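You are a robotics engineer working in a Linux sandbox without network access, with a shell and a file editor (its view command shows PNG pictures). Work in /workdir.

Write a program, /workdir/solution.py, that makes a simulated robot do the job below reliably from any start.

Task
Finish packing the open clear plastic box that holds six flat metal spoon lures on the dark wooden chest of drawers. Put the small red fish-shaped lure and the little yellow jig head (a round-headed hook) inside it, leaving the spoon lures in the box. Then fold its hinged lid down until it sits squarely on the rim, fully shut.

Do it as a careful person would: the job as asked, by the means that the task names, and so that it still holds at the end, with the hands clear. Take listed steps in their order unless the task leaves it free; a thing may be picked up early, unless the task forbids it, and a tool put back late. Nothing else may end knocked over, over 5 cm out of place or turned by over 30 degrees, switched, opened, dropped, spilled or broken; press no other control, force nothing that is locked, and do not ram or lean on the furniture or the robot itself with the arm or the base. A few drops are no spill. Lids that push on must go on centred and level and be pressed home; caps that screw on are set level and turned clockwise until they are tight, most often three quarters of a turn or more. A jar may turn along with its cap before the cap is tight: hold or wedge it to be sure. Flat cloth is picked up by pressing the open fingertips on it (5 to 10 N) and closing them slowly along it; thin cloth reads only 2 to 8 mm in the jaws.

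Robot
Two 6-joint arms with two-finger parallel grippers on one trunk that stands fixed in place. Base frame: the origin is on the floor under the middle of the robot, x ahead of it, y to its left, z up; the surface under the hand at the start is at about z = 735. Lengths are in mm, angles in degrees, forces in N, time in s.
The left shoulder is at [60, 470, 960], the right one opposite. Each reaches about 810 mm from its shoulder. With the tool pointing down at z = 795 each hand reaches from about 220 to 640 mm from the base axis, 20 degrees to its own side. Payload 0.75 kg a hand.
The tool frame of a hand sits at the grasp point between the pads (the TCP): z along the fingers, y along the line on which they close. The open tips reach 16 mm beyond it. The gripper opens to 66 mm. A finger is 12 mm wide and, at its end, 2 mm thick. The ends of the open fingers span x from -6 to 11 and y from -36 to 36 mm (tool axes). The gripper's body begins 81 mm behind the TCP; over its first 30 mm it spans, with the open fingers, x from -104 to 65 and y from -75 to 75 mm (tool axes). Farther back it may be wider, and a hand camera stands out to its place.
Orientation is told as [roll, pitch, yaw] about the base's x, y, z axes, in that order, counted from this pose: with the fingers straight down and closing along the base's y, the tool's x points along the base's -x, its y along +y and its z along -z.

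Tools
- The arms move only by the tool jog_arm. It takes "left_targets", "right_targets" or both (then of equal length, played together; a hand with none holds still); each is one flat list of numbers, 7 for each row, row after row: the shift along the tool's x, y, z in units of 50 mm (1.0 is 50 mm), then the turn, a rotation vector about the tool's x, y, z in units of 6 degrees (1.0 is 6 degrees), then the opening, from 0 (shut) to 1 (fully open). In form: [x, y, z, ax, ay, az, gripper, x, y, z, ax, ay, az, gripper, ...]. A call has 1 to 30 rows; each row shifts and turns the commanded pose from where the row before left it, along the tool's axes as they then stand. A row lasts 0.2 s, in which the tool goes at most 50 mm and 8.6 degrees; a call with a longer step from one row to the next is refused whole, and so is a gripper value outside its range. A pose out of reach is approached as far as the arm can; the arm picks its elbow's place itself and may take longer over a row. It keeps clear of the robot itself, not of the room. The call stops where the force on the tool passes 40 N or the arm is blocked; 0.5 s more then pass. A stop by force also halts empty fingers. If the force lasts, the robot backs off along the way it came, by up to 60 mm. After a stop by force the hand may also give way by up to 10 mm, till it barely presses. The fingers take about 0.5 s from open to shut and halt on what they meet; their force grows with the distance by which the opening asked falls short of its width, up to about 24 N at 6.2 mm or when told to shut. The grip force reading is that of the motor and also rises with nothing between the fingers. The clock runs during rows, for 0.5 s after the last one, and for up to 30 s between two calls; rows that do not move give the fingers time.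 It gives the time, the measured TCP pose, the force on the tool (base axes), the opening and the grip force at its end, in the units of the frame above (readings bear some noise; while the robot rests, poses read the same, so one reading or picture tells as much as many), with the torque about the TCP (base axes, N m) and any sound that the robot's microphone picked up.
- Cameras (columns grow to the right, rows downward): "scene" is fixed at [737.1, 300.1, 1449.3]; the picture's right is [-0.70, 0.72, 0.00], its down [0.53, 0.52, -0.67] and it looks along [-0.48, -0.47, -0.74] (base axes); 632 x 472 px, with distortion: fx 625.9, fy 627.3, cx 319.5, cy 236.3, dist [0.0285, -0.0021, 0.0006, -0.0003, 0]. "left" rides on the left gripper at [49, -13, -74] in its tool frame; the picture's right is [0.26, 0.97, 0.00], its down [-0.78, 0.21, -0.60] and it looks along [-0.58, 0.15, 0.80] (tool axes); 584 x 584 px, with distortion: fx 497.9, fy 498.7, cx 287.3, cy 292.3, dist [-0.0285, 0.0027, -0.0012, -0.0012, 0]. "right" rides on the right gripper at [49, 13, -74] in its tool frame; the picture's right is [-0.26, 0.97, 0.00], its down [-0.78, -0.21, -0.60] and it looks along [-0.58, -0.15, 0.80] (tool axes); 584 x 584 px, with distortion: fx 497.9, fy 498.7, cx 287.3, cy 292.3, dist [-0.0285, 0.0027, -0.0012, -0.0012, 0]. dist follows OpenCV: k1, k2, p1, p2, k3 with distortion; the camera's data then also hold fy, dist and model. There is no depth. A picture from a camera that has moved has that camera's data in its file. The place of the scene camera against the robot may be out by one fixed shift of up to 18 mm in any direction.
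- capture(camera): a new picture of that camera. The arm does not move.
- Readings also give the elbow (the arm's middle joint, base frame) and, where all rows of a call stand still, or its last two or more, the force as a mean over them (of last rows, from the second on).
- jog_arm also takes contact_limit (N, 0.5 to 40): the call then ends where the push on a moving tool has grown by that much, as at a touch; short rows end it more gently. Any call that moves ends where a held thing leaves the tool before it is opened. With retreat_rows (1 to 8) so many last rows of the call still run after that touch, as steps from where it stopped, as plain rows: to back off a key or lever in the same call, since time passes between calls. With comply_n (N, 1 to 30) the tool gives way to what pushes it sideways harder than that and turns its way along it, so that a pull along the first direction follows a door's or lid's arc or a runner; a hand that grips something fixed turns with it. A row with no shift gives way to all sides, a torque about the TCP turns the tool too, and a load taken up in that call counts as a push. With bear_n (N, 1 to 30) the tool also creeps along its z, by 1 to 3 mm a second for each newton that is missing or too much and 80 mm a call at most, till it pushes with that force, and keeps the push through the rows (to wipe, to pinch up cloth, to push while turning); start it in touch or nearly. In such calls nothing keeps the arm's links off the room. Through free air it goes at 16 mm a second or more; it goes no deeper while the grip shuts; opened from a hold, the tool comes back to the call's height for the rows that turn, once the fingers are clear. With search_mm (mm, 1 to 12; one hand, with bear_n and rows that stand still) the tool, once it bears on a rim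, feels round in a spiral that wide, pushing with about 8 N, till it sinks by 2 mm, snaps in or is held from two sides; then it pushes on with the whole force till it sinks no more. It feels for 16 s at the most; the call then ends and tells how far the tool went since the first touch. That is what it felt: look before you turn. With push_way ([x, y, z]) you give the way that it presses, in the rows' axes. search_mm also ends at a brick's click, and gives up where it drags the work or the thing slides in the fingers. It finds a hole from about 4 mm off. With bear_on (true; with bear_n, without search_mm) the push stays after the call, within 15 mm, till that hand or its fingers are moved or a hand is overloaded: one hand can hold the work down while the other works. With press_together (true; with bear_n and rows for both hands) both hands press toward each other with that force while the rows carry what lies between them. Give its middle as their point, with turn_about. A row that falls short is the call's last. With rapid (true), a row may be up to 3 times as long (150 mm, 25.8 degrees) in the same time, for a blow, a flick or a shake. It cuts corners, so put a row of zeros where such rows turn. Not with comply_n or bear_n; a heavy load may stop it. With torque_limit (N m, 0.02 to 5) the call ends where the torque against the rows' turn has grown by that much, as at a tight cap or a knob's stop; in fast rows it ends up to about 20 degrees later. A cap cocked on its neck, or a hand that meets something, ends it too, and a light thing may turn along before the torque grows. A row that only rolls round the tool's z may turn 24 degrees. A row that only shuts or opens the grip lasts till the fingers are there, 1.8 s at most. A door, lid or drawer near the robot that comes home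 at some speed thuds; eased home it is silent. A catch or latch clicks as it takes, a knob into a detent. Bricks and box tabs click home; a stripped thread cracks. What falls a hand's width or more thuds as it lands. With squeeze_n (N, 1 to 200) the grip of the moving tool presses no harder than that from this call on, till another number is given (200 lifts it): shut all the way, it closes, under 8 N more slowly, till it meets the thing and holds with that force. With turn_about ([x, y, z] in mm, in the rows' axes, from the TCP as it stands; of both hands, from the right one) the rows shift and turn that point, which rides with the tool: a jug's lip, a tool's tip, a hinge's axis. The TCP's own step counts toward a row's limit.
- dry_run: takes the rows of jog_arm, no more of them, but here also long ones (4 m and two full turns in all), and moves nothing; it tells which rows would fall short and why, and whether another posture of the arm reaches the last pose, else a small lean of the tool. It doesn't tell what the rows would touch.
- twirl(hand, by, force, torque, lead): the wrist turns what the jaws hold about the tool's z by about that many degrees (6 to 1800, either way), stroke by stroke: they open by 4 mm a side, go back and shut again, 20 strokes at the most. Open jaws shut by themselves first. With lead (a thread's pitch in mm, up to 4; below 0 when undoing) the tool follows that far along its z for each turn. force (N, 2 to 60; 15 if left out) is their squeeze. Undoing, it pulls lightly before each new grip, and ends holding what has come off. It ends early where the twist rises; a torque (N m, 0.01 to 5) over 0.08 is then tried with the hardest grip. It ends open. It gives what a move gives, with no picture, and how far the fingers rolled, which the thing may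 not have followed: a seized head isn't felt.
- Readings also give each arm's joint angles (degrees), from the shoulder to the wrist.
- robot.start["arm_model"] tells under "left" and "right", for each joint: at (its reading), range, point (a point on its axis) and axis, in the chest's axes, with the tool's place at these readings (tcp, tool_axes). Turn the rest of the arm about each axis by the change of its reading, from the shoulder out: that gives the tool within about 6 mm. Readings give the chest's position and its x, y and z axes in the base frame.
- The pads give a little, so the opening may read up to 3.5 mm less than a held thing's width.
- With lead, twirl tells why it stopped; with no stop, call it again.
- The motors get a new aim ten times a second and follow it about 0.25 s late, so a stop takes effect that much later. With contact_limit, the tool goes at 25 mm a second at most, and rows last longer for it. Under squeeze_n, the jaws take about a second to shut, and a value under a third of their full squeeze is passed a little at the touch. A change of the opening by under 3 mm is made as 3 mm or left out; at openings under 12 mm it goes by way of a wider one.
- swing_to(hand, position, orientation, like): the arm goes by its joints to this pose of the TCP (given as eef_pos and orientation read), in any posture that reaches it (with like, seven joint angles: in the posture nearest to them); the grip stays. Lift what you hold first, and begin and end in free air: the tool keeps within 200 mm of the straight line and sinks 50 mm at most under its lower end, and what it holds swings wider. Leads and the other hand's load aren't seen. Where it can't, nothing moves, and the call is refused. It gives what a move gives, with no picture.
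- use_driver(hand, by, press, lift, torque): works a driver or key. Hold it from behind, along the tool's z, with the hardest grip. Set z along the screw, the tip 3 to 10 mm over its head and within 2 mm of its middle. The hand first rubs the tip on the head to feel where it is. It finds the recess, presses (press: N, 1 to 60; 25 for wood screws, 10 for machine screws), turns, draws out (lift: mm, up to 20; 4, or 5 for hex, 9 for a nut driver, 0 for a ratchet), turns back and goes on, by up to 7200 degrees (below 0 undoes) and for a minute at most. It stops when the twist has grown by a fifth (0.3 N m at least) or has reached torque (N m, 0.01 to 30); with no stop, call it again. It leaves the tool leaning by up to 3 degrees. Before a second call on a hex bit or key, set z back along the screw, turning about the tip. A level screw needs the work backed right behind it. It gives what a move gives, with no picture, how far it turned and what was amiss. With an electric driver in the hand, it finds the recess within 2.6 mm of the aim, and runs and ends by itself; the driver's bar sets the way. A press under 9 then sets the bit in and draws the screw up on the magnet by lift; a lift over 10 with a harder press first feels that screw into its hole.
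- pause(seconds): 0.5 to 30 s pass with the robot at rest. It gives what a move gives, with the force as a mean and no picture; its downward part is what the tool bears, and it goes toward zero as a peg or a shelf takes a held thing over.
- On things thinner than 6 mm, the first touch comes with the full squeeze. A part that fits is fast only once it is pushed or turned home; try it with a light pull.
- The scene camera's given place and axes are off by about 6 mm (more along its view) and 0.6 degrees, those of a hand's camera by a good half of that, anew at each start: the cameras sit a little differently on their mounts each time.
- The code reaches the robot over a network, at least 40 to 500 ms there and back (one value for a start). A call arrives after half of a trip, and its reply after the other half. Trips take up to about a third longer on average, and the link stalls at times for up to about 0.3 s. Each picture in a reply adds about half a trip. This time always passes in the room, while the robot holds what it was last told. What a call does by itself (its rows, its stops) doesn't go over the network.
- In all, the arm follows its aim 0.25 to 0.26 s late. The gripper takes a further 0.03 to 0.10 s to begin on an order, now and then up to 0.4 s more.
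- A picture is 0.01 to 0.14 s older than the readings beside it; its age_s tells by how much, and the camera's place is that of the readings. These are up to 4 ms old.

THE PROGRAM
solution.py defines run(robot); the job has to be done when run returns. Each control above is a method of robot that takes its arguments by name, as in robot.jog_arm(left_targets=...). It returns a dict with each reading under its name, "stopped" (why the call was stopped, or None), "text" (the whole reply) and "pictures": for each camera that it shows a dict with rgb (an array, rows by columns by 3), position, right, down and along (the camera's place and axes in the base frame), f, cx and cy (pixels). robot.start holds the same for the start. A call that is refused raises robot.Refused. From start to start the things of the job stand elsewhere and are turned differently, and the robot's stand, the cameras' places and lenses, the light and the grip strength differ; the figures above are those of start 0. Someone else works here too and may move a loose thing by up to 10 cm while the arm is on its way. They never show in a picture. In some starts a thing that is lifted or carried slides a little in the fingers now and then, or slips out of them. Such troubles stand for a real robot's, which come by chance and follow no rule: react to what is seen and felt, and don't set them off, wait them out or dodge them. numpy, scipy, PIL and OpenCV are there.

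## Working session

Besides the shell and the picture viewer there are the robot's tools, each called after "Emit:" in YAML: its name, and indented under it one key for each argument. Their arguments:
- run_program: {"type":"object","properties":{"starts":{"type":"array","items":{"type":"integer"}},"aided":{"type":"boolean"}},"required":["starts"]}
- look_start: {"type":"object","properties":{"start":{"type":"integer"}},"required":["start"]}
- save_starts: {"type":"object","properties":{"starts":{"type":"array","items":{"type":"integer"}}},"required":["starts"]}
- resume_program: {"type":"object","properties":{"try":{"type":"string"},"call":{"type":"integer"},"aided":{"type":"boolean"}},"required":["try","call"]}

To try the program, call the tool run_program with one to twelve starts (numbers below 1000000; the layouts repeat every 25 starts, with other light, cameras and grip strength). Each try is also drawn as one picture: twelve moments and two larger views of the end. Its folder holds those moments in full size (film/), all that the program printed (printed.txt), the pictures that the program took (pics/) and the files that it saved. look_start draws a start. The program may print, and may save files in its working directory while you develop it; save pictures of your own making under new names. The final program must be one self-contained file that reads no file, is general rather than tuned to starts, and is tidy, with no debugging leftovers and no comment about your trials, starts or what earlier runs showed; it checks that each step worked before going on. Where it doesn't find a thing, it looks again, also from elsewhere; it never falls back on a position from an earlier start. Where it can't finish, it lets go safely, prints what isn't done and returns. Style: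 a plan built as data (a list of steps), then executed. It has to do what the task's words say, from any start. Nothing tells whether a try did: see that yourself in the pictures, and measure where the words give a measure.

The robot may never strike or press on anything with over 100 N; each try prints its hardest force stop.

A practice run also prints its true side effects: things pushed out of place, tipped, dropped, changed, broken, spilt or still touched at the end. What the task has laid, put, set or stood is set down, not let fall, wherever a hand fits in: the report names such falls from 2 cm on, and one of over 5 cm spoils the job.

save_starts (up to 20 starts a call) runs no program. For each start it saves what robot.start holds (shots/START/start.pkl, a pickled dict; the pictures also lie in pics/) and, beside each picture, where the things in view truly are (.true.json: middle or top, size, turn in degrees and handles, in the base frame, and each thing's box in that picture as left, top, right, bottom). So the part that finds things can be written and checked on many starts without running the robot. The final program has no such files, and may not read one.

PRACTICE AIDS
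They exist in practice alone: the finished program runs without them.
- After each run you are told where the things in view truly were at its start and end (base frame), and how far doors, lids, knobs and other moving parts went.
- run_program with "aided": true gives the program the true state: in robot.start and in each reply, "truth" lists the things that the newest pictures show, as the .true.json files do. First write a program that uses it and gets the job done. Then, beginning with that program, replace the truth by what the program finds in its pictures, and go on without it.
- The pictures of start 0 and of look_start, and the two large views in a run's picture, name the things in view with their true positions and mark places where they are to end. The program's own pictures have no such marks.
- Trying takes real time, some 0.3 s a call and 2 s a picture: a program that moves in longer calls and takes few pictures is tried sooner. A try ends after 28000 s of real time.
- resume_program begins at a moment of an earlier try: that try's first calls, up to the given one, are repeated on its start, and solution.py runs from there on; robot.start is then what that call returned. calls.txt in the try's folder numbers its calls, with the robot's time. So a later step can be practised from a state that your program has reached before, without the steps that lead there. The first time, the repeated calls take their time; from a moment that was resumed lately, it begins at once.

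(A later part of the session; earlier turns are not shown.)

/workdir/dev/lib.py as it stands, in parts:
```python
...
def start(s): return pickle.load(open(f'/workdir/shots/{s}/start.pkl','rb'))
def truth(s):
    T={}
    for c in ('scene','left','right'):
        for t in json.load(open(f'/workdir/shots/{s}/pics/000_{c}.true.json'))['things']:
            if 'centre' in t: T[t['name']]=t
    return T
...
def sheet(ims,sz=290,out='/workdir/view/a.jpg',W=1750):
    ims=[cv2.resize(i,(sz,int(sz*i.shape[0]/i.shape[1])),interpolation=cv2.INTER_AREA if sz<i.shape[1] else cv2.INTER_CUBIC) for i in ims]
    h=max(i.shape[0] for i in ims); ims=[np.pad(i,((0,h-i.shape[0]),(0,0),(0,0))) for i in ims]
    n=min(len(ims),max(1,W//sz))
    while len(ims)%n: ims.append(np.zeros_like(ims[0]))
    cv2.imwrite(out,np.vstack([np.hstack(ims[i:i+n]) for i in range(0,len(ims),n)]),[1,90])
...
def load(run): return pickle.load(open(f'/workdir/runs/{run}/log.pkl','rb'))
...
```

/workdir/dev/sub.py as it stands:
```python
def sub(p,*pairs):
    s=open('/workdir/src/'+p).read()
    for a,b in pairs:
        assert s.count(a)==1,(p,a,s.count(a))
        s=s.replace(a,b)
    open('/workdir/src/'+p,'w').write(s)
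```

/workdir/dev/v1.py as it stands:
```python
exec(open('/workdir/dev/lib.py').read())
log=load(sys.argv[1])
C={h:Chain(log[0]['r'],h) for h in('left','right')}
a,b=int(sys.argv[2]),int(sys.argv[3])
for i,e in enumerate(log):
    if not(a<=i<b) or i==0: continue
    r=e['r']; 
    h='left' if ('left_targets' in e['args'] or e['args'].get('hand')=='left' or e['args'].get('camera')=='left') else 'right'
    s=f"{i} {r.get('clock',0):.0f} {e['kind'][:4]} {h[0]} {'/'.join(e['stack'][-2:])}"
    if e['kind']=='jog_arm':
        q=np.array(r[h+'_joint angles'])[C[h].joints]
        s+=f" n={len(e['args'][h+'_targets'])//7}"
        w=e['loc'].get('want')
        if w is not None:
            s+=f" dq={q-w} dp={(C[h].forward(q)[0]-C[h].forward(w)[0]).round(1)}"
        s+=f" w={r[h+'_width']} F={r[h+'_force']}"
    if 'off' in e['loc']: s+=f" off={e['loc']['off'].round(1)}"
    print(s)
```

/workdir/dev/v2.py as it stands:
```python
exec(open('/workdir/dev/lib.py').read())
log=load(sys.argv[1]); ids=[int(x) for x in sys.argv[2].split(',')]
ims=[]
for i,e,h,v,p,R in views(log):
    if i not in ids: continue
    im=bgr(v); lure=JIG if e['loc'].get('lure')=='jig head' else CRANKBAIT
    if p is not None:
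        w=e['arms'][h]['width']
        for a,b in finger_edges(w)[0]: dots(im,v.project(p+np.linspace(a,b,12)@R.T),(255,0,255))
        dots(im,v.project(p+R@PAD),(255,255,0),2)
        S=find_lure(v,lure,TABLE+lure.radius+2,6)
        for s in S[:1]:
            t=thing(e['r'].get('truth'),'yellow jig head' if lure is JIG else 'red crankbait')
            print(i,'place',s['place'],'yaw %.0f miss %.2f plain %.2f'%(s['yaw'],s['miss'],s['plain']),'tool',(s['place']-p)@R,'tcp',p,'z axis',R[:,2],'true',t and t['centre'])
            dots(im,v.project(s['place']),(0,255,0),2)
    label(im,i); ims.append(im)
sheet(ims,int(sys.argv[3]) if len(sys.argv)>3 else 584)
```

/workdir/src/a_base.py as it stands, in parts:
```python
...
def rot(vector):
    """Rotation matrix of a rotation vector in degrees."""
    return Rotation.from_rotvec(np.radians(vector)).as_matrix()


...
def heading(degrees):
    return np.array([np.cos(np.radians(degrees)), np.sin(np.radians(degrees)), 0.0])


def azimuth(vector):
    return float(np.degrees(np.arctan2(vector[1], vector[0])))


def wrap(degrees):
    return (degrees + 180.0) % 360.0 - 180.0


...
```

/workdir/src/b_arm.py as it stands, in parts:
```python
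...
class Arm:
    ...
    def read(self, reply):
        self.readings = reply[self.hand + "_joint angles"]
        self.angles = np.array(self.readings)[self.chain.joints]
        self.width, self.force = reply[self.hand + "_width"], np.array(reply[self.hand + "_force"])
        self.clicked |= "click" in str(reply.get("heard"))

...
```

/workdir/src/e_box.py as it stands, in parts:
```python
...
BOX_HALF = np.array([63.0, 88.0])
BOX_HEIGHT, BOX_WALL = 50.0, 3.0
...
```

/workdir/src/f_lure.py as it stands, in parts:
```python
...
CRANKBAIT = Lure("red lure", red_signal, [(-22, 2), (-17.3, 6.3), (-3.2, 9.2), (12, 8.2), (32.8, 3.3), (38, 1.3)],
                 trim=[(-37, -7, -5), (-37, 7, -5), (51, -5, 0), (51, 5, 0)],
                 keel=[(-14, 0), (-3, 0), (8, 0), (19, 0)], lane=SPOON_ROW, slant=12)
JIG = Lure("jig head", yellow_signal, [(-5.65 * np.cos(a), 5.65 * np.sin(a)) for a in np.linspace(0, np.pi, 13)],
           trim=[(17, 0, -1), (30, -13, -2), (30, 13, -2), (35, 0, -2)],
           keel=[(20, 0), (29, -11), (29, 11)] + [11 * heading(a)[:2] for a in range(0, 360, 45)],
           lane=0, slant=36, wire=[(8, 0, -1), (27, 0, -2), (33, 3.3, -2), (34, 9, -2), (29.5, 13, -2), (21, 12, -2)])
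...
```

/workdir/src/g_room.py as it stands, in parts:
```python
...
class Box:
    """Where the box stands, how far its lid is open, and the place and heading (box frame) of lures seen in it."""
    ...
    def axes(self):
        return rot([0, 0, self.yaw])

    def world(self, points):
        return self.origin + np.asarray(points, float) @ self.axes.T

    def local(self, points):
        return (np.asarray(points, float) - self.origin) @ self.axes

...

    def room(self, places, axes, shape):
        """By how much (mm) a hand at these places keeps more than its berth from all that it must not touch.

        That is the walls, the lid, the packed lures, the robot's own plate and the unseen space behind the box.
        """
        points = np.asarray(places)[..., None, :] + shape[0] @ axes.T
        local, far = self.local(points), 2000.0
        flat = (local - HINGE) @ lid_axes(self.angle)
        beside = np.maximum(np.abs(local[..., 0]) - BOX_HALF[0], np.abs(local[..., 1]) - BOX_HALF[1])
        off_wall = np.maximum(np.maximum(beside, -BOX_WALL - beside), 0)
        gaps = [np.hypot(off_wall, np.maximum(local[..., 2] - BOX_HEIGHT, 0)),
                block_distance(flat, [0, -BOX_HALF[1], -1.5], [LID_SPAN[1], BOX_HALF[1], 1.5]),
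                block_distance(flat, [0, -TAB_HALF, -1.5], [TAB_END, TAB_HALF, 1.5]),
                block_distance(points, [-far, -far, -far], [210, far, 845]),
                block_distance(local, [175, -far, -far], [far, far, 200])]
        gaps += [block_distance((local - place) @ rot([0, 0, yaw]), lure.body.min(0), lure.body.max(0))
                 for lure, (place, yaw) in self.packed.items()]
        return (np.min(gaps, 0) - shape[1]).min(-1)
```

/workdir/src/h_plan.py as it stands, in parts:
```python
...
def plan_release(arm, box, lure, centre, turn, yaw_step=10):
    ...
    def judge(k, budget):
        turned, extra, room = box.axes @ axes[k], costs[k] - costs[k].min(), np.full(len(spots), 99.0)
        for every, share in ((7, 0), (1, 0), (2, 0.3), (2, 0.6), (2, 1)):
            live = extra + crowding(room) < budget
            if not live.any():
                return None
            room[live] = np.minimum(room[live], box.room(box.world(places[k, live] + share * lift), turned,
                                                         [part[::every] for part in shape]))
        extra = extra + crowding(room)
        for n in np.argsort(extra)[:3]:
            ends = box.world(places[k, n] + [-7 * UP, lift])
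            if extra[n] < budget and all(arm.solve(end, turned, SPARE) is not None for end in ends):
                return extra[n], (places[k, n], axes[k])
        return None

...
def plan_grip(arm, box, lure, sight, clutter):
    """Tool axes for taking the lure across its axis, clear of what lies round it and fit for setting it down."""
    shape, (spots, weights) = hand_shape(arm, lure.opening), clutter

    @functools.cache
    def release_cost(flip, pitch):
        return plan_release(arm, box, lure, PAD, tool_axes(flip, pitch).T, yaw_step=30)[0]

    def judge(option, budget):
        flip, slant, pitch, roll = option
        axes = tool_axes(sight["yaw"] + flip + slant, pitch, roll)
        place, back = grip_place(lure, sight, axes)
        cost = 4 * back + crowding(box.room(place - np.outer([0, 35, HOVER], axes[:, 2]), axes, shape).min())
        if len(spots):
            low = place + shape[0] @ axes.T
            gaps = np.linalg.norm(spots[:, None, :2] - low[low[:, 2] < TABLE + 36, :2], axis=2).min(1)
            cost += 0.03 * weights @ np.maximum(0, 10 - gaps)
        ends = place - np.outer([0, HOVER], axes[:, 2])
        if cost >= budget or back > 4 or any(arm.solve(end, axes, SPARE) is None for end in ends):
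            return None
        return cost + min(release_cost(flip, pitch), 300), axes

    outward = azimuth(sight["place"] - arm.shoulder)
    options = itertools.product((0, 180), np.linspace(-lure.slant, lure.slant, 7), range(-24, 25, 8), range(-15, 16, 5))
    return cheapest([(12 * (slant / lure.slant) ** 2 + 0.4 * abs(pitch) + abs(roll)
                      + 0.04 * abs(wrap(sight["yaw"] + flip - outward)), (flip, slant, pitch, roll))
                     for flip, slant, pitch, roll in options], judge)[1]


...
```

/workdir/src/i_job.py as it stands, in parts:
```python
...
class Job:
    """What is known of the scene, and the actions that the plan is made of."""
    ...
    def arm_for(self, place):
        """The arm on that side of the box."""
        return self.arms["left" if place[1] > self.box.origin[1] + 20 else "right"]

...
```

View /workdir/runs/018_start201/film.png

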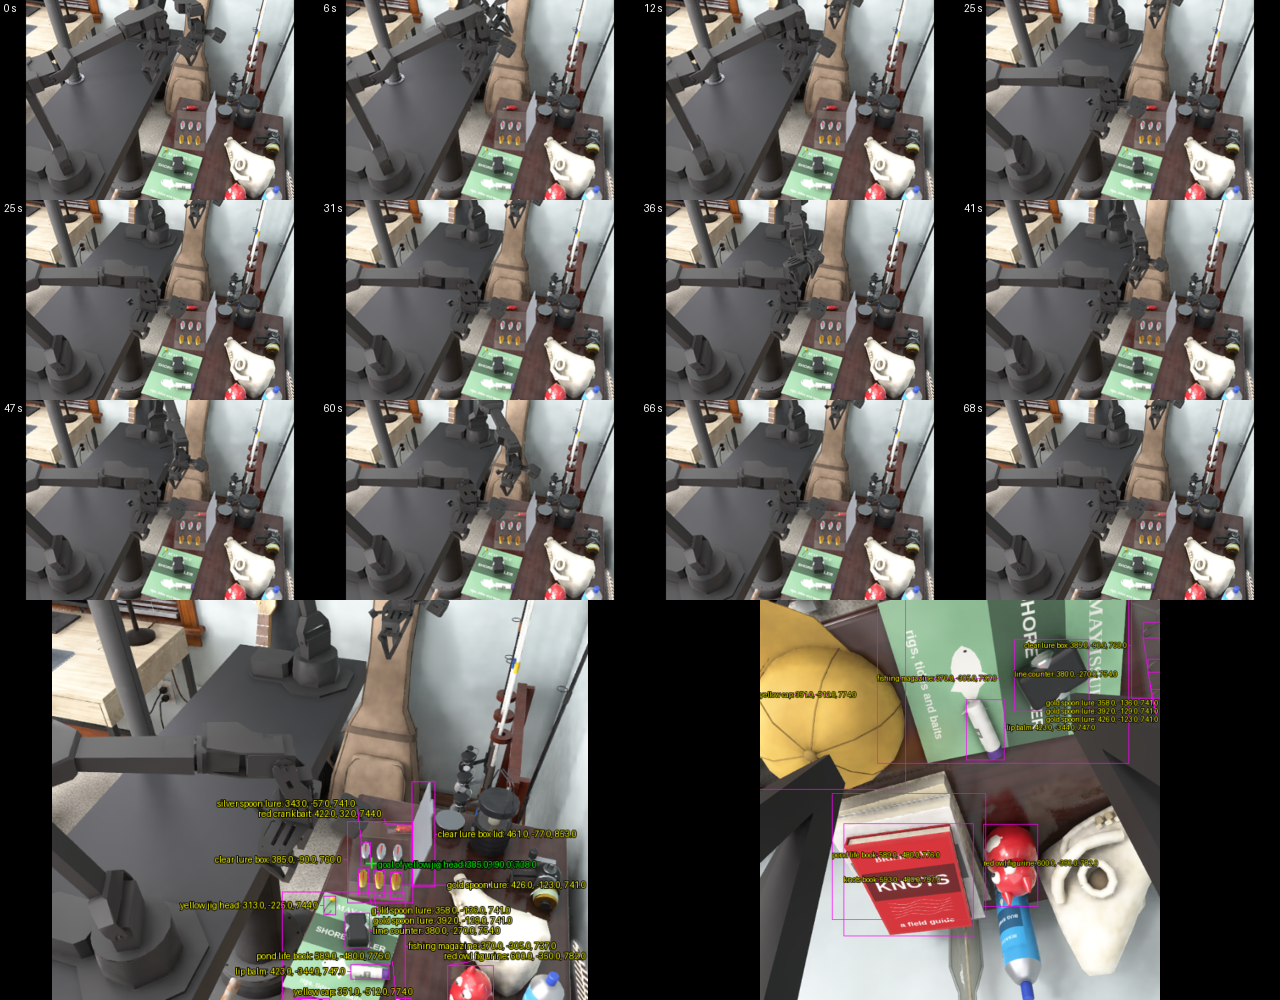

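View /workdir/runs/018_start200/film.png

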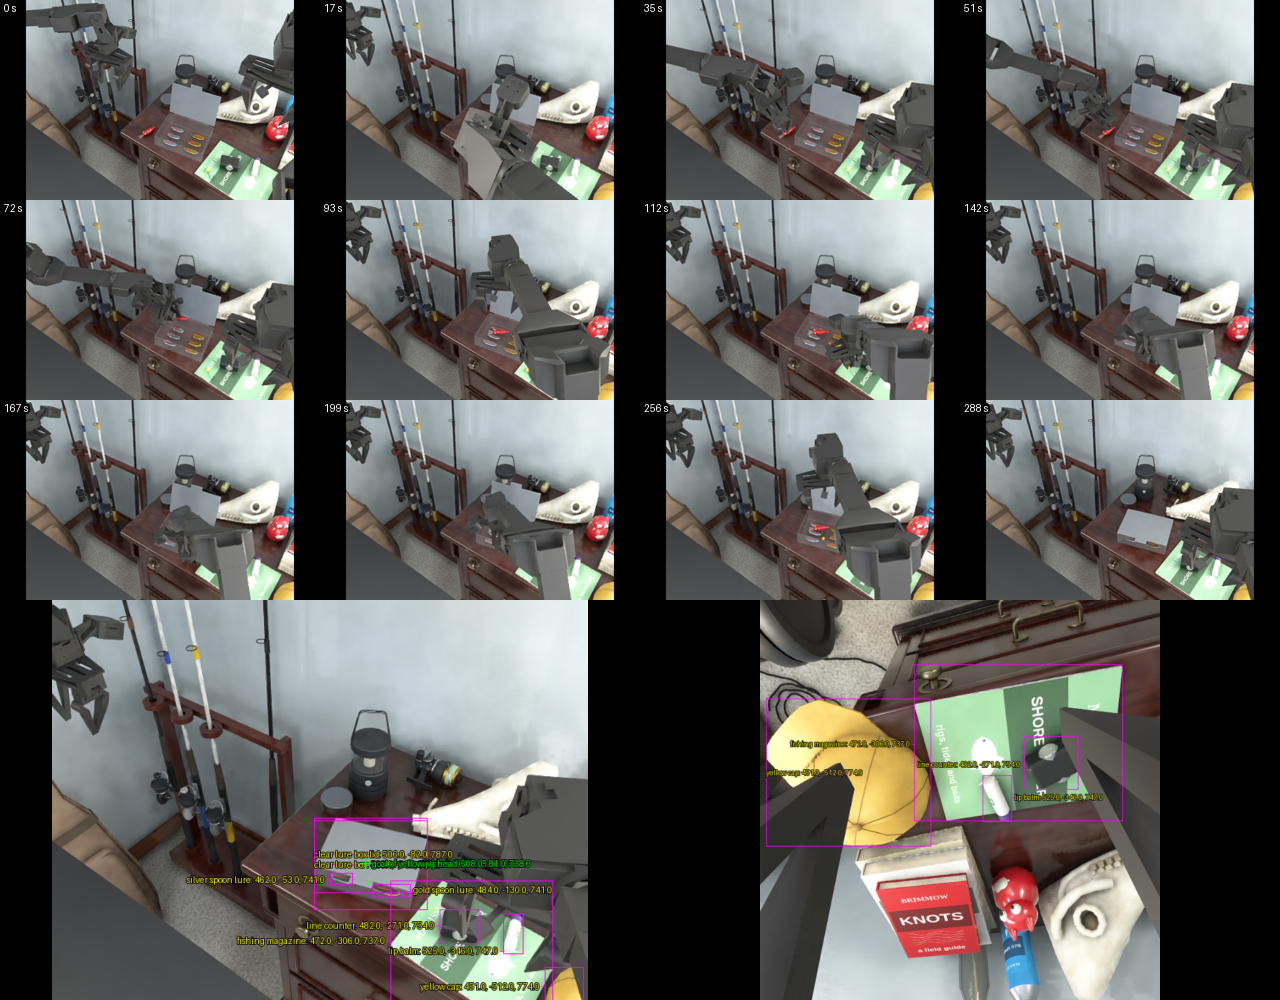

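```bash
cd /workdir; python dev/v1.py 018_start200 55 150 | cut -c1-190
```

```text
55 0 capt r pick/track
56 102 jog_ r pick n=5 dq=[ 0.    0.08  0.25  0.03 -0.35  0.04] dp=[-0.7 -0.3 -1.6] w=27.9 F=[1.3, 0.7, 6.9]
57 0 capt r pick/track
58 104 jog_ r pick n=5 dq=[ 0.    0.05  0.1   0.01 -0.24 -0.02] dp=[-0.1  0.  -0.8] w=27.9 F=[-0.7, 1.2, 6.1]
59 106 jog_ r pick n=5 dq=[ 0.    0.07 -0.24  0.    0.13  0.16] dp=[0.8 0.6 0.3] w=27.9 F=[-6.5, -4.3, 5.1]
60 0 capt r pick/track
61 107 jog_ r pick n=2 dq=[ 0.    0.42 -0.35  0.    0.2  -0.32] dp=[ 0.3  0.2 -1.9] w=27.9 F=[-1.5, -1.0, -8.6] off=[-0.4 -0.2  3.9]
62 108 jog_ r pick n=3 dq=[-0.1  -0.26 -0.23  0.1   0.45 -0.04] dp=[1.1 0.1 2.8] w=28.2 F=[4.5, 2.9, 13.2] off=[-0.4 -0.2  3.9]
63 0 capt r pick/track off=[-0.4 -0.2  3.9]
64 110 jog_ r pick n=4 w=9.3 F=[-2.3, -0.2, 11.0] off=[0.2 0.4 3.8]
65 112 jog_ r pick n=6 dq=[ 0.04  0.07  0.2  -0.5   0.19  0.26] dp=[-1.2 -2.1 -1.2] w=9.3 F=[7.6, 5.0, -8.8] off=[0.2 0.4 3.8]
66 114 jog_ r pick/withdraw n=6 dq=[-0.1  -0.11  0.19 -0.16 -0.27  0.07] dp=[ 0.6 -1.   0.1] w=9.3 F=[0.5, 0.7, -9.0] off=[0.2 0.4 3.8]
67 117 jog_ r put/move n=24 dq=[ -5.99 -11.55  22.59  -0.51 -10.79  84.87] dp=[-12.6 -83.1  -4.3] w=0.0 F=[7.9, 6.4, 1.3]
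68 118 swin r back_off/withdraw
69 119 jog_ r pick/holder n=4 w=18.0 F=[0.3, -0.9, -2.3]
70 123 jog_ r search/move n=13 dq=[ 0.05 -0.14 -0.13  0.16  0.24  0.18] dp=[-0.5  0.7  1.6] w=66.0 F=[11.9, 11.8, -3.8]
71 0 capt r pick/search
72 127 jog_ r pick/move n=14 dq=[ 0.02 -0.16  0.12  0.05  0.01 -0.1 ] dp=[-0.5  0.   0.8] w=27.9 F=[-10.6, -12.6, 4.1]
73 0 capt r pick/track
74 129 jog_ r pick n=5 dq=[-0.05 -0.05  0.08  0.11 -0.06  0.07] dp=[-0.2 -0.2 -0.1] w=27.9 F=[1.1, 2.7, 5.1]
75 0 capt r pick/track
76 131 jog_ r pick n=6 dq=[-0.11 -0.1   0.2   0.16 -0.1   0.01] dp=[-0.3 -0.8 -0.1] w=27.9 F=[2.5, 2.0, 5.1]
77 133 jog_ r pick n=5 dq=[-0.07 -0.01 -0.07  0.19  0.18 -0.  ] dp=[-0.2 -0.2  0.3] w=27.9 F=[0.1, 2.1, 6.5]
78 0 capt r pick/track
79 134 jog_ r pick n=2 dq=[-0.05  0.27 -0.65 -0.3   0.38  0.  ] dp=[2.4 0.4 0.7] w=27.9 F=[2.2, 2.0, -8.4] off=[-0.1 -0.4  3.7]
80 135 jog_ r pick n=2 dq=[ 0.1  -0.03 -0.45  0.2   0.38 -0.1 ] dp=[0.3 2.  2. ] w=27.9 F=[12.8, 13.2, -8.2] off=[-0.1 -0.4  3.7]
81 136 jog_ r pick n=2 dq=[ 0.   -0.1   0.05  0.2   0.08 -0.2 ] dp=[-0.6  0.1  0.5] w=27.9 F=[13.6, 13.7, -7.8] off=[-0.1 -0.4  3.7]
82 138 jog_ r pick n=5 dq=[ 0.19 -0.34  0.29 -0.26  0.05  0.09] dp=[-0.9  0.2  2. ] w=27.9 F=[-3.5, -2.6, 8.9] off=[-0.1 -0.4  3.7]
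83 0 capt r pick/track off=[-0.1 -0.4  3.7]
84 139 jog_ r pick n=2 dq=[-0.1   0.01 -0.06  0.07 -0.14  0.03] dp=[ 0.9  0.1 -0. ] w=27.9 F=[-1.4, 0.2, -9.6] off=[-0.5 -1.1  3.8]
85 140 jog_ r pick n=5 dq=[-0.1   0.   -0.33 -0.19  0.43  0.12] dp=[ 1.6 -0.6  1.6] w=28.2 F=[-1.1, -0.8, 8.1] off=[-0.5 -1.1  3.8]
86 0 capt r pick/track off=[-0.5 -1.1  3.8]
87 142 jog_ r pick n=2 dq=[ 0.1   0.18  0.3  -0.21 -0.01  0.08] dp=[-1.7 -1.5 -2.4] w=27.9 F=[9.2, 8.2, -8.7] off=[-0.6  0.8  3.9]
88 143 jog_ r pick n=2 dq=[ 0.   -0.02  0.05  0.09  0.2  -0.4 ] dp=[-0.8 -0.6  0.1] w=27.9 F=[2.4, 3.6, -7.7] off=[-0.6  0.8  3.9]
89 144 jog_ r pick n=5 dq=[ 0.04 -0.13 -0.31  0.13  0.47 -0.44] dp=[0.3 1.  2.5] w=27.6 F=[-0.3, 2.4, 9.1] off=[-0.6  0.8  3.9]
90 0 capt r pick/track off=[-0.6  0.8  3.9]
91 147 jog_ r back_off/withdraw n=7 dq=[ 0.    0.01 -0.06 -0.08  0.13  0.  ] dp=[ 0.2 -0.2  0.3] w=27.9 F=[1.1, -0.2, -7.8]
92 150 jog_ r search/move n=13 dq=[-0.06 -0.21 -0.1  -0.11  0.34  0.03] dp=[ 0.3 -0.9  2.1] w=66.0 F=[8.6, 9.5, -2.7]
93 0 capt r pick/search
94 155 jog_ r pick/move n=18 dq=[-0.03  0.13  0.21  0.   -0.18 -0.24] dp=[-0.5 -0.8 -2.1] w=27.9 F=[-10.8, -12.3, 2.6]
95 0 capt r pick/track
96 157 jog_ r pick n=5 dq=[ 0.04  0.34 -0.35  0.08  0.26 -0.45] dp=[-0.3  0.4 -1.4] w=27.9 F=[1.1, 0.9, 5.9]
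97 0 capt r pick/track
98 159 jog_ r pick n=5 dq=[ 0.05 -0.13  0.14  0.06 -0.34  0.03] dp=[-0.   1.1  0.2] w=27.9 F=[1.3, 2.4, 5.6]
99 160 jog_ r pick n=5 dq=[-0.02 -0.36  0.34 -0.02 -0.41  0.01] dp=[0.4 0.3 1.4] w=27.9 F=[-2.4, 0.5, 6.9]
100 0 capt r pick/track
101 162 jog_ r pick n=2 dq=[-0.02  0.4   0.01  0.08 -0.15  0.09] dp=[-0.8 -0.6 -3.5] w=27.9 F=[-12.4, -12.9, 4.3] off=[ 0.1 -1.3  5.7]
102 163 jog_ r pick n=2 dq=[ 0.    0.25 -0.3   0.1   0.35 -0.2 ] dp=[-0.3 -0.1 -0.8] w=27.9 F=[0.7, -1.2, -8.7] off=[ 0.1 -1.3  5.7]
103 164 jog_ r pick n=5 dq=[ 0.01 -0.27  0.22 -0.01 -0.13 -0.13] dp=[-0.   0.1  1.4] w=27.9 F=[2.1, 4.0, 8.0] off=[ 0.1 -1.3  5.7]
104 0 capt r pick/track off=[ 0.1 -1.3  5.7]
105 166 jog_ r pick n=2 dq=[-0.01  0.14 -0.44  0.1   0.21  0.3 ] dp=[0.9 1.2 0.5] w=27.9 F=[-0.5, -2.0, -7.8] off=[0.  0.5 5.3]
106 167 jog_ r pick n=5 dq=[ 0.02 -0.09 -0.23  0.01  0.23 -0.26] dp=[0.6 0.8 1.7] w=27.6 F=[3.7, 5.9, 7.3] off=[0.  0.5 5.3]
107 0 capt r pick/track off=[0.  0.5 5.3]
108 168 jog_ r pick n=2 dq=[ 0.12  0.34 -0.5   0.08  0.26  0.19] dp=[-0.   1.6 -0.8] w=27.9 F=[-0.5, -0.9, -8.6] off=[-0.8  0.6  5.5]
109 170 jog_ r pick n=5 dq=[ 0.05  0.01 -0.49  0.09  0.38  0.1 ] dp=[0.9 1.6 1.9] w=27.3 F=[4.8, 7.6, 9.8] off=[-0.8  0.6  5.5]
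110 0 capt r pick/track off=[-0.8  0.6  5.5]
111 172 jog_ r back_off/withdraw n=7 dq=[ 0.   -0.14  0.27 -0.09 -0.09  0.03] dp=[-0.4 -0.8  0.1] w=27.9 F=[-0.3, 1.0, -9.2]
112 176 jog_ r search/move n=17 dq=[ 0.04 -0.37  0.05 -0.21 -0.04  0.42] dp=[ 0.5 -0.1  2.5] w=66.0 F=[11.2, 10.4, -1.3]
113 0 capt r pick/search
114 181 jog_ r pick/move n=14 dq=[-0.12  0.08  0.2  -0.18 -0.23 -0.03] dp=[ 0.6 -1.4 -1.5] w=27.9 F=[-9.5, -13.0, 2.6]
115 0 capt r pick/track
116 183 jog_ r pick n=5 dq=[ 0.53 -1.39 -0.31 -0.25  0.82 -0.14] dp=[ 0.2  5.  13.4] w=26.7 F=[-1.9, 4.5, 19.8]
117 184 jog_ r pick n=4 dq=[ 0.43 -1.39 -0.21 -0.15  0.52  0.26] dp=[ 0.7  5.  12.8] w=26.4 F=[-6.7, 3.6, 28.2]
118 186 jog_ r pick n=4 dq=[ 0.33 -1.49 -0.11 -0.05  0.22  0.26] dp=[ 1.3  5.1 12.9] w=26.0 F=[-14.4, -6.2, 30.9]
119 0 capt r pick/track
120 187 jog_ r pick n=7 dq=[ 0.75 -3.54 -0.48 -0.56  0.7   0.32] dp=[ 5.5 12.3 32.4] w=28.2 F=[-0.2, -1.3, 1.5]
121 189 jog_ r back_off/withdraw n=4 dq=[ 0.   -1.14 -0.32  0.75  0.35 -0.37] dp=[ 0.5  3.5 10.4] w=28.2 F=[0.3, 0.7, -8.5]
122 190 swin r back_off/withdraw
123 193 jog_ r search/move n=14 dq=[-0.66 -0.14  0.26  0.07  0.12 -0.13] dp=[ 1.9 -4.7 -0.2] w=66.0 F=[9.6, 9.8, -4.6]
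124 0 capt r pick/search
125 199 jog_ r pick/move n=20 dq=[-0.07  1.05  0.28  0.1  -0.37 -0.17] dp=[ -2.   -2.4 -10.3] w=27.9 F=[-12.3, -14.2, 2.7]
126 0 capt r pick/track
127 201 jog_ r pick n=5 dq=[-0.13  0.16  0.17 -0.22 -0.65  0.32] dp=[ 1.6 -0.5 -2.3] w=27.3 F=[1.1, 3.7, 9.5]
128 0 capt r pick/track
129 202 jog_ r pick n=5 dq=[-0.11  0.05  0.47 -0.25 -0.52  0.1 ] dp=[ 0.2 -1.9 -2.3] w=27.6 F=[0.4, 3.8, 7.5]
130 204 jog_ r pick n=2 dq=[ 0.09  0.3   0.17  0.05 -0.22 -0.1 ] dp=[-1.6 -0.2 -3.3] w=27.9 F=[-12.1, -13.2, 5.2]
131 204 jog_ r pick n=2 dq=[ 0.   -0.15  0.07  0.3  -0.12 -0.2 ] dp=[-0.5  0.9  0.7] w=27.9 F=[5.1, 4.6, -8.3]
132 206 jog_ r pick n=5 dq=[ 0.02  0.22  0.16  0.16 -0.39 -0.09] dp=[-1.   0.1 -2.9] w=27.6 F=[-9.5, -8.0, 6.4]
133 0 capt r pick/track
134 208 jog_ r pick n=4 w=9.6 F=[1.9, 3.8, 7.5] off=[ 1.5 -0.9  2.1]
135 210 jog_ r pick n=7 dq=[ 0.06 -0.09  0.31  0.03 -0.11 -0.18] dp=[-1.2 -0.4 -0.5] w=9.6 F=[0.3, -0.9, -8.3] off=[ 1.5 -0.9  2.1]
136 212 jog_ r pick/withdraw n=5 dq=[ 0.   -0.17  0.42 -0.05 -0.24  0.06] dp=[-0.7 -0.9 -0.4] w=9.6 F=[0.3, -0.7, -8.1] off=[ 1.5 -0.9  2.1]
137 216 jog_ r put/move n=15 dq=[-0.01  0.16 -0.45  0.32 -0.29 -0.32] dp=[1.4 2.9 0.9] w=9.6 F=[6.1, 7.4, -5.6]
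138 0 capt r put/confirm_box
139 223 jog_ r move/park n=30 dq=[  3.5   10.99  -8.28  -1.93  -4.52 -32.49] dp=[ 48.4  42.4 -13. ] w=9.3 F=[11.2, 7.4, 0.4]
140 225 jog_ r move/park n=9 dq=[-0.1  -0.41  0.02 -0.13  0.18 -0.39] dp=[-0.6 -1.4  1.8] w=9.3 F=[9.7, 4.2, 1.0]
141 229 jog_ l view_box/move n=15 dq=[-0.04  0.73 -0.67  0.51  0.65 -0.15] dp=[-0.8 -0.6 -4.1] w=66.0 F=[-9.2, 21.2, -2.4]
142 0 capt l put/view_box
143 233 jog_ l move/park n=14 dq=[ 0.44  0.28 -0.16 -0.38  0.07  0.49] dp=[ 0.3 -1.  -0.4] w=66.0 F=[11.1, -7.2, 3.7]
144 240 jog_ r put/move n=30 dq=[-0.07  0.3   0.12  0.15 -0.07 -0.23] dp=[-0.6 -1.  -3.6] w=9.3 F=[-12.1, -12.8, 2.7]
145 0 capt r put/confirm_box
146 241 jog_ r put n=2 dq=[ 0.04  0.1   0.08 -0.04 -0.17 -0.1 ] dp=[-0.3  0.1 -1.4] w=9.3 F=[-7.8, -8.5, 4.0]
147 243 jog_ r put n=7 dq=[ 0.   -0.03  0.27 -0.04 -0.12  0.01] dp=[-0.7 -0.8 -1.1] w=9.3 F=[3.0, 3.0, 5.0]
148 245 jog_ r put n=7 dq=[ 0.1  -0.09 -0.18 -0.19  0.56  0.06] dp=[-0.5 -0.1  1.6] w=9.3 F=[-12.9, -13.1, 8.9]
149 247 jog_ r put n=4 w=18.0 F=[-9.0, -9.2, 6.9]
```

```bash
cd /workdir; python dev/v2.py 018_start200 63,71,78,90,93,104,113,115,119,124,126,133 400; cat runs/018_start200/printed.txt | head
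```

```text
63 place [ 423.03 -220.03  748.18] yaw 228 miss 0.31 plain 0.99 tool [ 3.33  0.32 12.6 ] tcp [ 425.08 -217.39  760.79] z axis [-0.  0. -1.] true None
71 place [ 428.66 -176.1   747.78] yaw 284 miss 0.43 plain 0.75 tool [-50.02  -7.1  139.33] tcp [ 380.2  -190.12  887.13] z axis [-0.  0. -1.] true None
78 place [ 433.4  -176.25  748.32] yaw 278 miss 0.46 plain 0.93 tool [ 2.73 -0.55 13.09] tcp [ 431.41 -170.34  760.16] z axis [ 0.06 -0.27 -0.96] true None
90 place [ 434.14 -175.76  749.33] yaw 282 miss 0.42 plain 0.92 tool [ 2.95  0.22 13.03] tcp [ 432.79 -169.48  761.04] z axis [ 0.07 -0.27 -0.96] true None
93 place [ 428.29 -176.67  746.99] yaw 284 miss 0.42 plain 0.70 tool [-50.66 -11.12 155.19] tcp [ 377.36 -186.83  902.16] z axis [ 0. -0. -1.] true None
104 place [ 434.23 -176.61  748.91] yaw 282 miss 0.41 plain 0.96 tool [ 3.04  0.46 14.27] tcp [ 432.85 -169.73  761.72] z axis [ 0.04 -0.28 -0.96] true None
113 place [ 427.96 -176.52  747.67] yaw 284 miss 0.45 plain 0.73 tool [-49.04 -10.59 154.94] tcp [ 377.73 -186.85  902.24] z axis [ 0.01  0.   -1.  ] true None
115 place [ 431.6  -175.84  755.44] yaw 280 miss 0.54 plain 0.78 tool [ 5.06 -3.21 70.5 ] tcp [ 416.94 -154.32  821.23] z axis [ 0.15 -0.25 -0.96] true None
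119 place [ 432.85 -175.89  754.89] yaw 282 miss 0.50 plain 0.82 tool [ 6.24  4.03 54.39] tcp [ 426.43 -156.5   805.84] z axis [ 0.17 -0.23 -0.96] true None
124 place [ 427.97 -176.53  747.03] yaw 284 miss 0.45 plain 0.68 tool [-52.31  -7.02 156.87] tcp [ 377.86 -190.61  904.14] z axis [-0. -0. -1.] true None
126 place [ 432.98 -176.11  752.  ] yaw 278 miss 0.44 plain 0.77 tool [ 8.04 -5.98 64.65] tcp [ 422.71 -152.47  812.12] z axis [ 0.02 -0.3  -0.95] true None
133 place [ 434.05 -176.23  749.18] yaw 282 miss 0.36 plain 1.00 tool [ 4.41 -1.09 11.41] tcp [ 430.85 -169.61  759.01] z axis [ 0.03 -0.28 -0.96] true None
Trying to put the jig head into the box: the right arm stopped: stopped in row 8 (right hand): the held thing left the tool; the commanded pose is now the measured one.
Trying to put the jig head into the box: the fingers do not come to the jig head.
Trying to put the jig head into the box: the fingers do not come to the jig head.
Trying to put the jig head into the box: the right arm stopped: stopped in row 5 (right hand): the force on the tool passed its limit at 47 N (the readings are from after the stop); the commanded pose is now the measured one.
Done: both lures are in the box and its lid is shut.
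```

View /workdir/view/a.jpg

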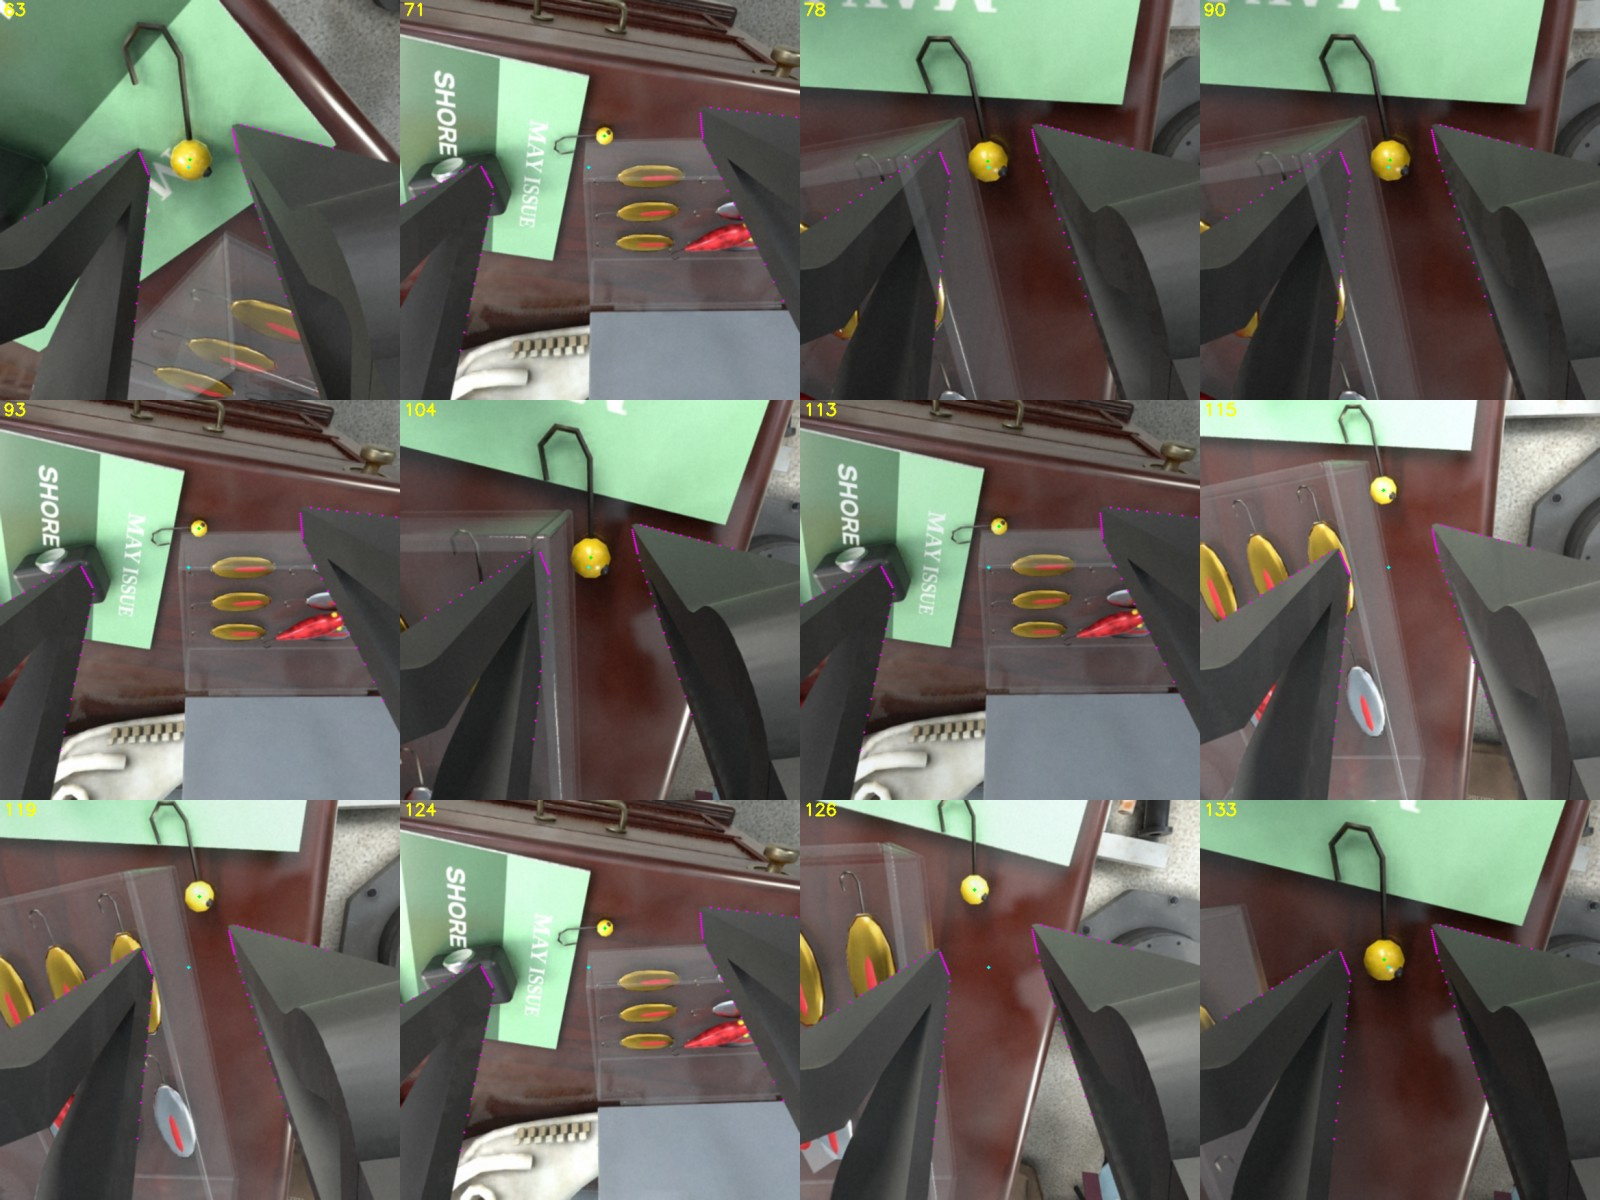

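```bash
cd /workdir; cat > dev/moves.py <<'E'
exec(open('/workdir/dev/lib.py').read())
for d in sorted(glob.glob('/workdir/runs/01[3-9]_start*')+glob.glob('/workdir/runs/009_*')+glob.glob('/workdir/runs/02*')):
    run=os.path.basename(d)
    if not os.path.exists(d+'/log.pkl'): continue
    log=load(run); seen={}; held=set()
    for i,e in enumerate(log):
        if i==0 or not e.get('box'): continue
        s=e['loc'].get('sight'); n=e['loc'].get('lure')
        if s is None or e['tag']!='pick' or 'search' in e['stack']: continue
        B=Box(*e['box']); p=B.local(s['place'])
        if n in seen and np.linalg.norm(p-seen[n][0])>20:
            print(run,i,n,'from',seen[n][0].round()[:2],'y%.0f'%seen[n][1],'to',p.round()[:2],'y%.0f'%wrap(s['yaw']-B.yaw),'d=%.0f'%np.linalg.norm(p-seen[n][0]))
        seen[n]=(p,wrap(s['yaw']-B.yaw))
E
python dev/moves.py; cat dev/p2.sh; ls dev
```

```text
009_start2 33 red lure from [-22. 176.] y-53 to [ 53. 138.] y-53 d=84
013_start5 62 jig head from [ -83. -216.] y86 to [ -77. -282.] y94 d=66
014_start15 30 red lure from [  9. 181.] y-161 to [-29. 126.] y-159 d=66
015_start18 61 jig head from [-111. -135.] y-2 to [ -80. -124.] y-0 d=33
016_start102 31 red lure from [-14. 175.] y-53 to [ 69. 132.] y-52 d=93
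016_start114 29 red lure from [-13. 191.] y-78 to [ 32. 154.] y-76 d=58
016_start121 31 red lure from [ 64. 164.] y96 to [ -0. 153.] y101 d=65
017_start104 58 jig head from [-110. -188.] y100 to [-102. -245.] y108 d=58
017_start111 33 red lure from [-17. 186.] y-81 to [ 44. 169.] y-75 d=64
017_start121 84 jig head from [-123. -197.] y72 to [ -89. -243.] y72 d=57
017_start144 33 red lure from [ 59. 131.] y121 to [ 28. 170.] y120 d=51
018_start200 72 jig head from [ -79. -117.] y-141 to [-65. -74.] y-85 d=45
018_start207 35 red lure from [ 18. 187.] y3 to [-48. 159.] y3 d=73
018_start210 31 red lure from [ 48. 188.] y77 to [ -6. 186.] y81 d=54
018_start212 35 red lure from [-21. 211.] y-125 to [-17. 140.] y-123 d=71
cd /workdir
sed 's/range(25)/range(0,25,2)/' dev/p1.py > /tmp/pa.py; sed 's/range(25)/range(1,25,2)/' dev/p1.py > /tmp/pb.py
export OMP_NUM_THREADS=1 OPENBLAS_NUM_THREADS=1
python /tmp/pa.py > /tmp/pa.txt & python /tmp/pb.py > /tmp/pb.txt; wait; sort -n /tmp/pa.txt /tmp/pb.txt
a1.py
col.py
crop.py
ev.py
fing.py
fits.pkl
fits.py
fp.py
jigs.pkl
jigs.py
kin.py
lib.py
lurefits.pkl
mkjig.py
mont.py
moves.py
p1.py
p2.sh
shots.py
spoons.py
spy.py
sub.py
t1.py
t2.py
t3.py
t4.py
t5.py
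tab.py
u1.py
u2.py
u3.py
u4.py
u5.py
u6.py
v1.py
v2.py
v3.py
z.py
```

```bash
cd /workdir; cat dev/p1.py; python - <<'E'
exec(open('/workdir/dev/lib.py').read())
T=truth(0)
for n,t in T.items(): print(n,t['centre'],t.get('size'),t.get('yaw'))
E
```

```text
exec(open('/workdir/dev/lib.py').read())
import time
class Fake:
    def __init__(s,st): s.start=st
def desc(R):
    y=azimuth(-R[:,0]); z=rot([0,0,-y])@R[:,2]; return 'y%4d p%3d r%3d'%(y,round(np.degrees(np.arcsin(z[0]))),round(np.degrees(np.arcsin(z[1]))))
for s in range(25):
    T=truth(s); job=Job(Fake(start(s))); c=T['clear lure box']['centre']; box=Box([c[0],c[1],735],10,100); out='%2d %d %4d'%(s,c[0],c[1])
    for lure,name,h in ((CRANKBAIT,'red crankbait','left'),(JIG,'yellow jig head','right')):
        arm=job.arms[h]; t=T[name]; sight=dict(place=np.array(t['centre'])+rot([0,0,t['yaw']])@([-8,0,0] if lure is CRANKBAIT else [-14,-4,1]),yaw=t['yaw'])
        t0=time.time(); R=plan_grip(arm,box,lure,sight,(np.zeros((0,3)),np.zeros(0))); t1=time.time()
        if R is None: out+=' NOGRIP'; continue
        p,back=grip_place(lure,sight,R); turn=R.T@rot([0,0,sight['yaw']]); body=PAD+lure.body@turn.T; r0=box.room(p,R,hand_shape(arm,lure.opening)); arm.grip=Grip(lure,PAD,turn,None,0)
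        P=plan_release(arm,box,lure,PAD,turn)[1]; t2=time.time()
        if P is None: out+=' NOREL'; continue
        arm.angles=raised(arm,p,R,735+88); arm.width=arm.opening=2*lure.radius
        route=plan_route(arm,box,arm.solve(box.world(P[0]+62*UP),box.axes@P[1])); t3=time.time()
        out+=' | %s r%2.0f -> %s %s r%.0f d%.0f h%4.0f t%3.0f s%.0f %.0fs'%(desc(R),r0,np.round(P[0]+P[1]@PAD).astype(int),desc(P[1]),box.room(box.world(P[0]),box.axes@P[1],hand_shape(arm,lure.release,arm.load)),last_drop(*P,arm.load,fingers(lure.release)),azimuth(P[1]@turn[:,0]),np.degrees(np.arcsin((P[1]@turn)[2,0])),arm.stretch(box.world(P[0]),box.axes@P[1]),t3-t0)
        box.packed[lure]=(P[0]+P[1]@PAD)*[1,1,0]+[0,0,15],azimuth(P[1]@turn[:,0])
    print(out)
red crankbait [444.0, 38.0, 744.0] [60.0, 18.0, 18.0] -15.0
yellow jig head [414.0, -236.0, 744.0] [43.0, 22.0, 14.0] -132.0
clear lure box lid [561.0, -77.0, 853.0] None None
line counter [480.0, -270.0, 754.0] [40.0, 60.0, 30.0] 20.0
gold spoon lure [526.0, -123.0, 741.0] [44.0, 19.0, 6.0] -81.0
silver spoon lure [513.0, -44.0, 741.0] [44.0, 19.0, 6.0] -83.0
clear lure box [485.0, -90.0, 760.0] [176.0, 126.0, 50.0] -80.0
fishing magazine [470.0, -305.0, 737.0] [170.0, 220.0, 4.0] -3.0
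lip balm [523.0, -344.0, 747.0] [17.0, 17.0, 68.0] -114.0
split shot tin lid [610.0, 65.0, 761.0] [66.0, 66.0, 13.0] 0.0
split shot tin [610.0, 65.0, 750.0] [60.0, 60.0, 30.0] 0.0
```

View /workdir/runs/018_start200/film/00_0s.png

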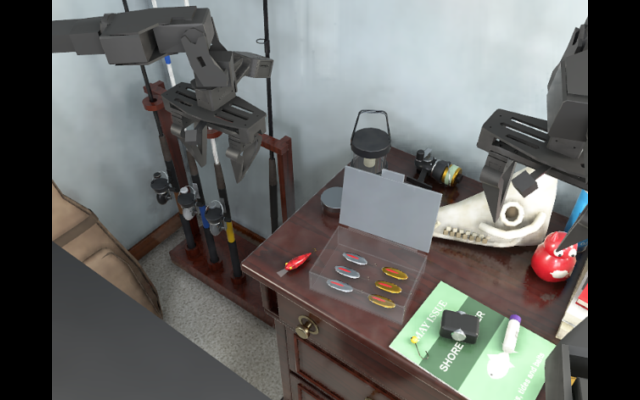

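```bash
cd /workdir; python - <<'E'
exec(open('dev/sub.py').read())
sub('g_room.py',
('''    def room(self, places, axes, shape):
        """By how much (mm) a hand at these places keeps more than its berth from all that it must not touch.

        That is the walls, the lid, the packed lures, the robot's own plate and the unseen space behind the box.
        """
''','''    def room(self, places, axes, shape, inside=False):
        """By how much (mm) a hand at these places keeps more than its berth from all that it must not touch.

        That is the box (only its walls for a hand that is to go inside), the lid, the packed lures, the robot's own
        plate and the unseen space behind the box.
        """
'''),
('''        off_wall = np.maximum(np.maximum(beside, -BOX_WALL - beside), 0)
''','''        off_wall = np.maximum(np.maximum(beside, (-BOX_WALL - beside) * inside), 0)
'''))
sub('h_plan.py',
('''                                                         [part[::every] for part in shape]))''','''                                                         [part[::every] for part in shape], inside=True))'''),
('range(-24, 25, 8), range(-15, 16, 5))','range(-40, 41, 8), range(-15, 16, 5))'))
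E
cat > dev/near.py <<'E'
exec(open('/workdir/dev/lib.py').read())
import time
class Fake:
    def __init__(s,st): s.start=st
def desc(R):
    y=azimuth(-R[:,0]); z=rot([0,0,-y])@R[:,2]; return 'y%4d p%3d r%3d'%(y,round(np.degrees(np.arcsin(z[0]))),round(np.degrees(np.arcsin(z[1]))))
real_release=plan_release
plan_release=lambda *a,**k:(0,None)
rng=np.random.default_rng(int(sys.argv[2])); lure=CRANKBAIT if sys.argv[1]=='c' else JIG
job=Job(Fake(start(0))); res=[]
NO=(np.zeros((0,3)),np.zeros(0))
while len(res)<int(sys.argv[3]):
    c=[(485,-90),(435,-90),(385,-90),(435,-140)][rng.integers(4)]; box=job.box=Box([*c,735],10,100)
    p=np.r_[rng.uniform(-110,125),rng.uniform(-30,200)*(1 if lure is CRANKBAIT else -1),lure.radius]; yaw=rng.uniform(-180,180)
    hull=p+lure.hull@rot([0,0,yaw]).T
    if (np.abs(hull[:,:2])<BOX_HALF+1).all(1).any() or box.world(p)[0]<c[0]-105: continue
    if np.linalg.norm(box.world(p)[:2]-c-[125,155])<55: continue
    sight=dict(place=box.world(p),yaw=yaw+10); arm=job.arm_for(sight['place'])
    out=np.abs(p[:2])-BOX_HALF; k=out.argmax(); way=-np.sign(p[k])*box.axes[:,k]
    got=None
    for shift in (0,12,24,36):
        R=plan_grip(arm,Box(box.origin+shift*way,10,100),lure,sight,NO)
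        if R is not None: got=shift; break
    other=None
    if got is None or got>24: other=plan_grip(job.other(arm),box,lure,sight,NO) is not None
    res.append((c,p,yaw,got,other,None if R is None else desc(R)))
pickle.dump(res,open(f'/tmp/near_{sys.argv[1]}.pkl','wb'))
E
cat > dev/nearplot.py <<'E'
exec(open('/workdir/dev/lib.py').read())
ims=[]
for k,lure in (('c',CRANKBAIT),('j',JIG)):
    res=pickle.load(open(f'/tmp/near_{k}.pkl','rb')); im=np.full((800,800,3),255,np.uint8); s=1 if k=='c' else -1
    px=lambda p:(int(400-(p[1]-85*s)*3),int(420-p[0]*3))
    cv2.rectangle(im,px([63,88]),px([-63,-88]),(0,0,0),2); cv2.line(im,px([88,88]),px([88,-88]),(128,128,128),1)
    for c,p,yaw,got,other,d in res:
        col={0:(0,180,0),12:(200,200,0),24:(255,0,0),36:(255,0,255),None:(0,0,255)}[got]
        cv2.circle(im,px(p),4,col,-1); cv2.line(im,px(p),px(p+8*heading(yaw)),col,1)
        if other: cv2.circle(im,px(p),8,(0,0,0),1)
    print(k,collections.Counter(r[3] for r in res)); ims.append(im)
sheet(ims,700)
E
export OMP_NUM_THREADS=1 OPENBLAS_NUM_THREADS=1; time (python dev/near.py c 1 200 & python dev/near.py j 2 200; wait); python dev/nearplot.py
```

```text
c Counter({0: 150, None: 35, 12: 11, 24: 3, 36: 1})
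j Counter({0: 125, None: 46, 12: 20, 24: 7, 36: 2})
real	1m48.786s
user	3m5.760s
sys	0m0.204s
```

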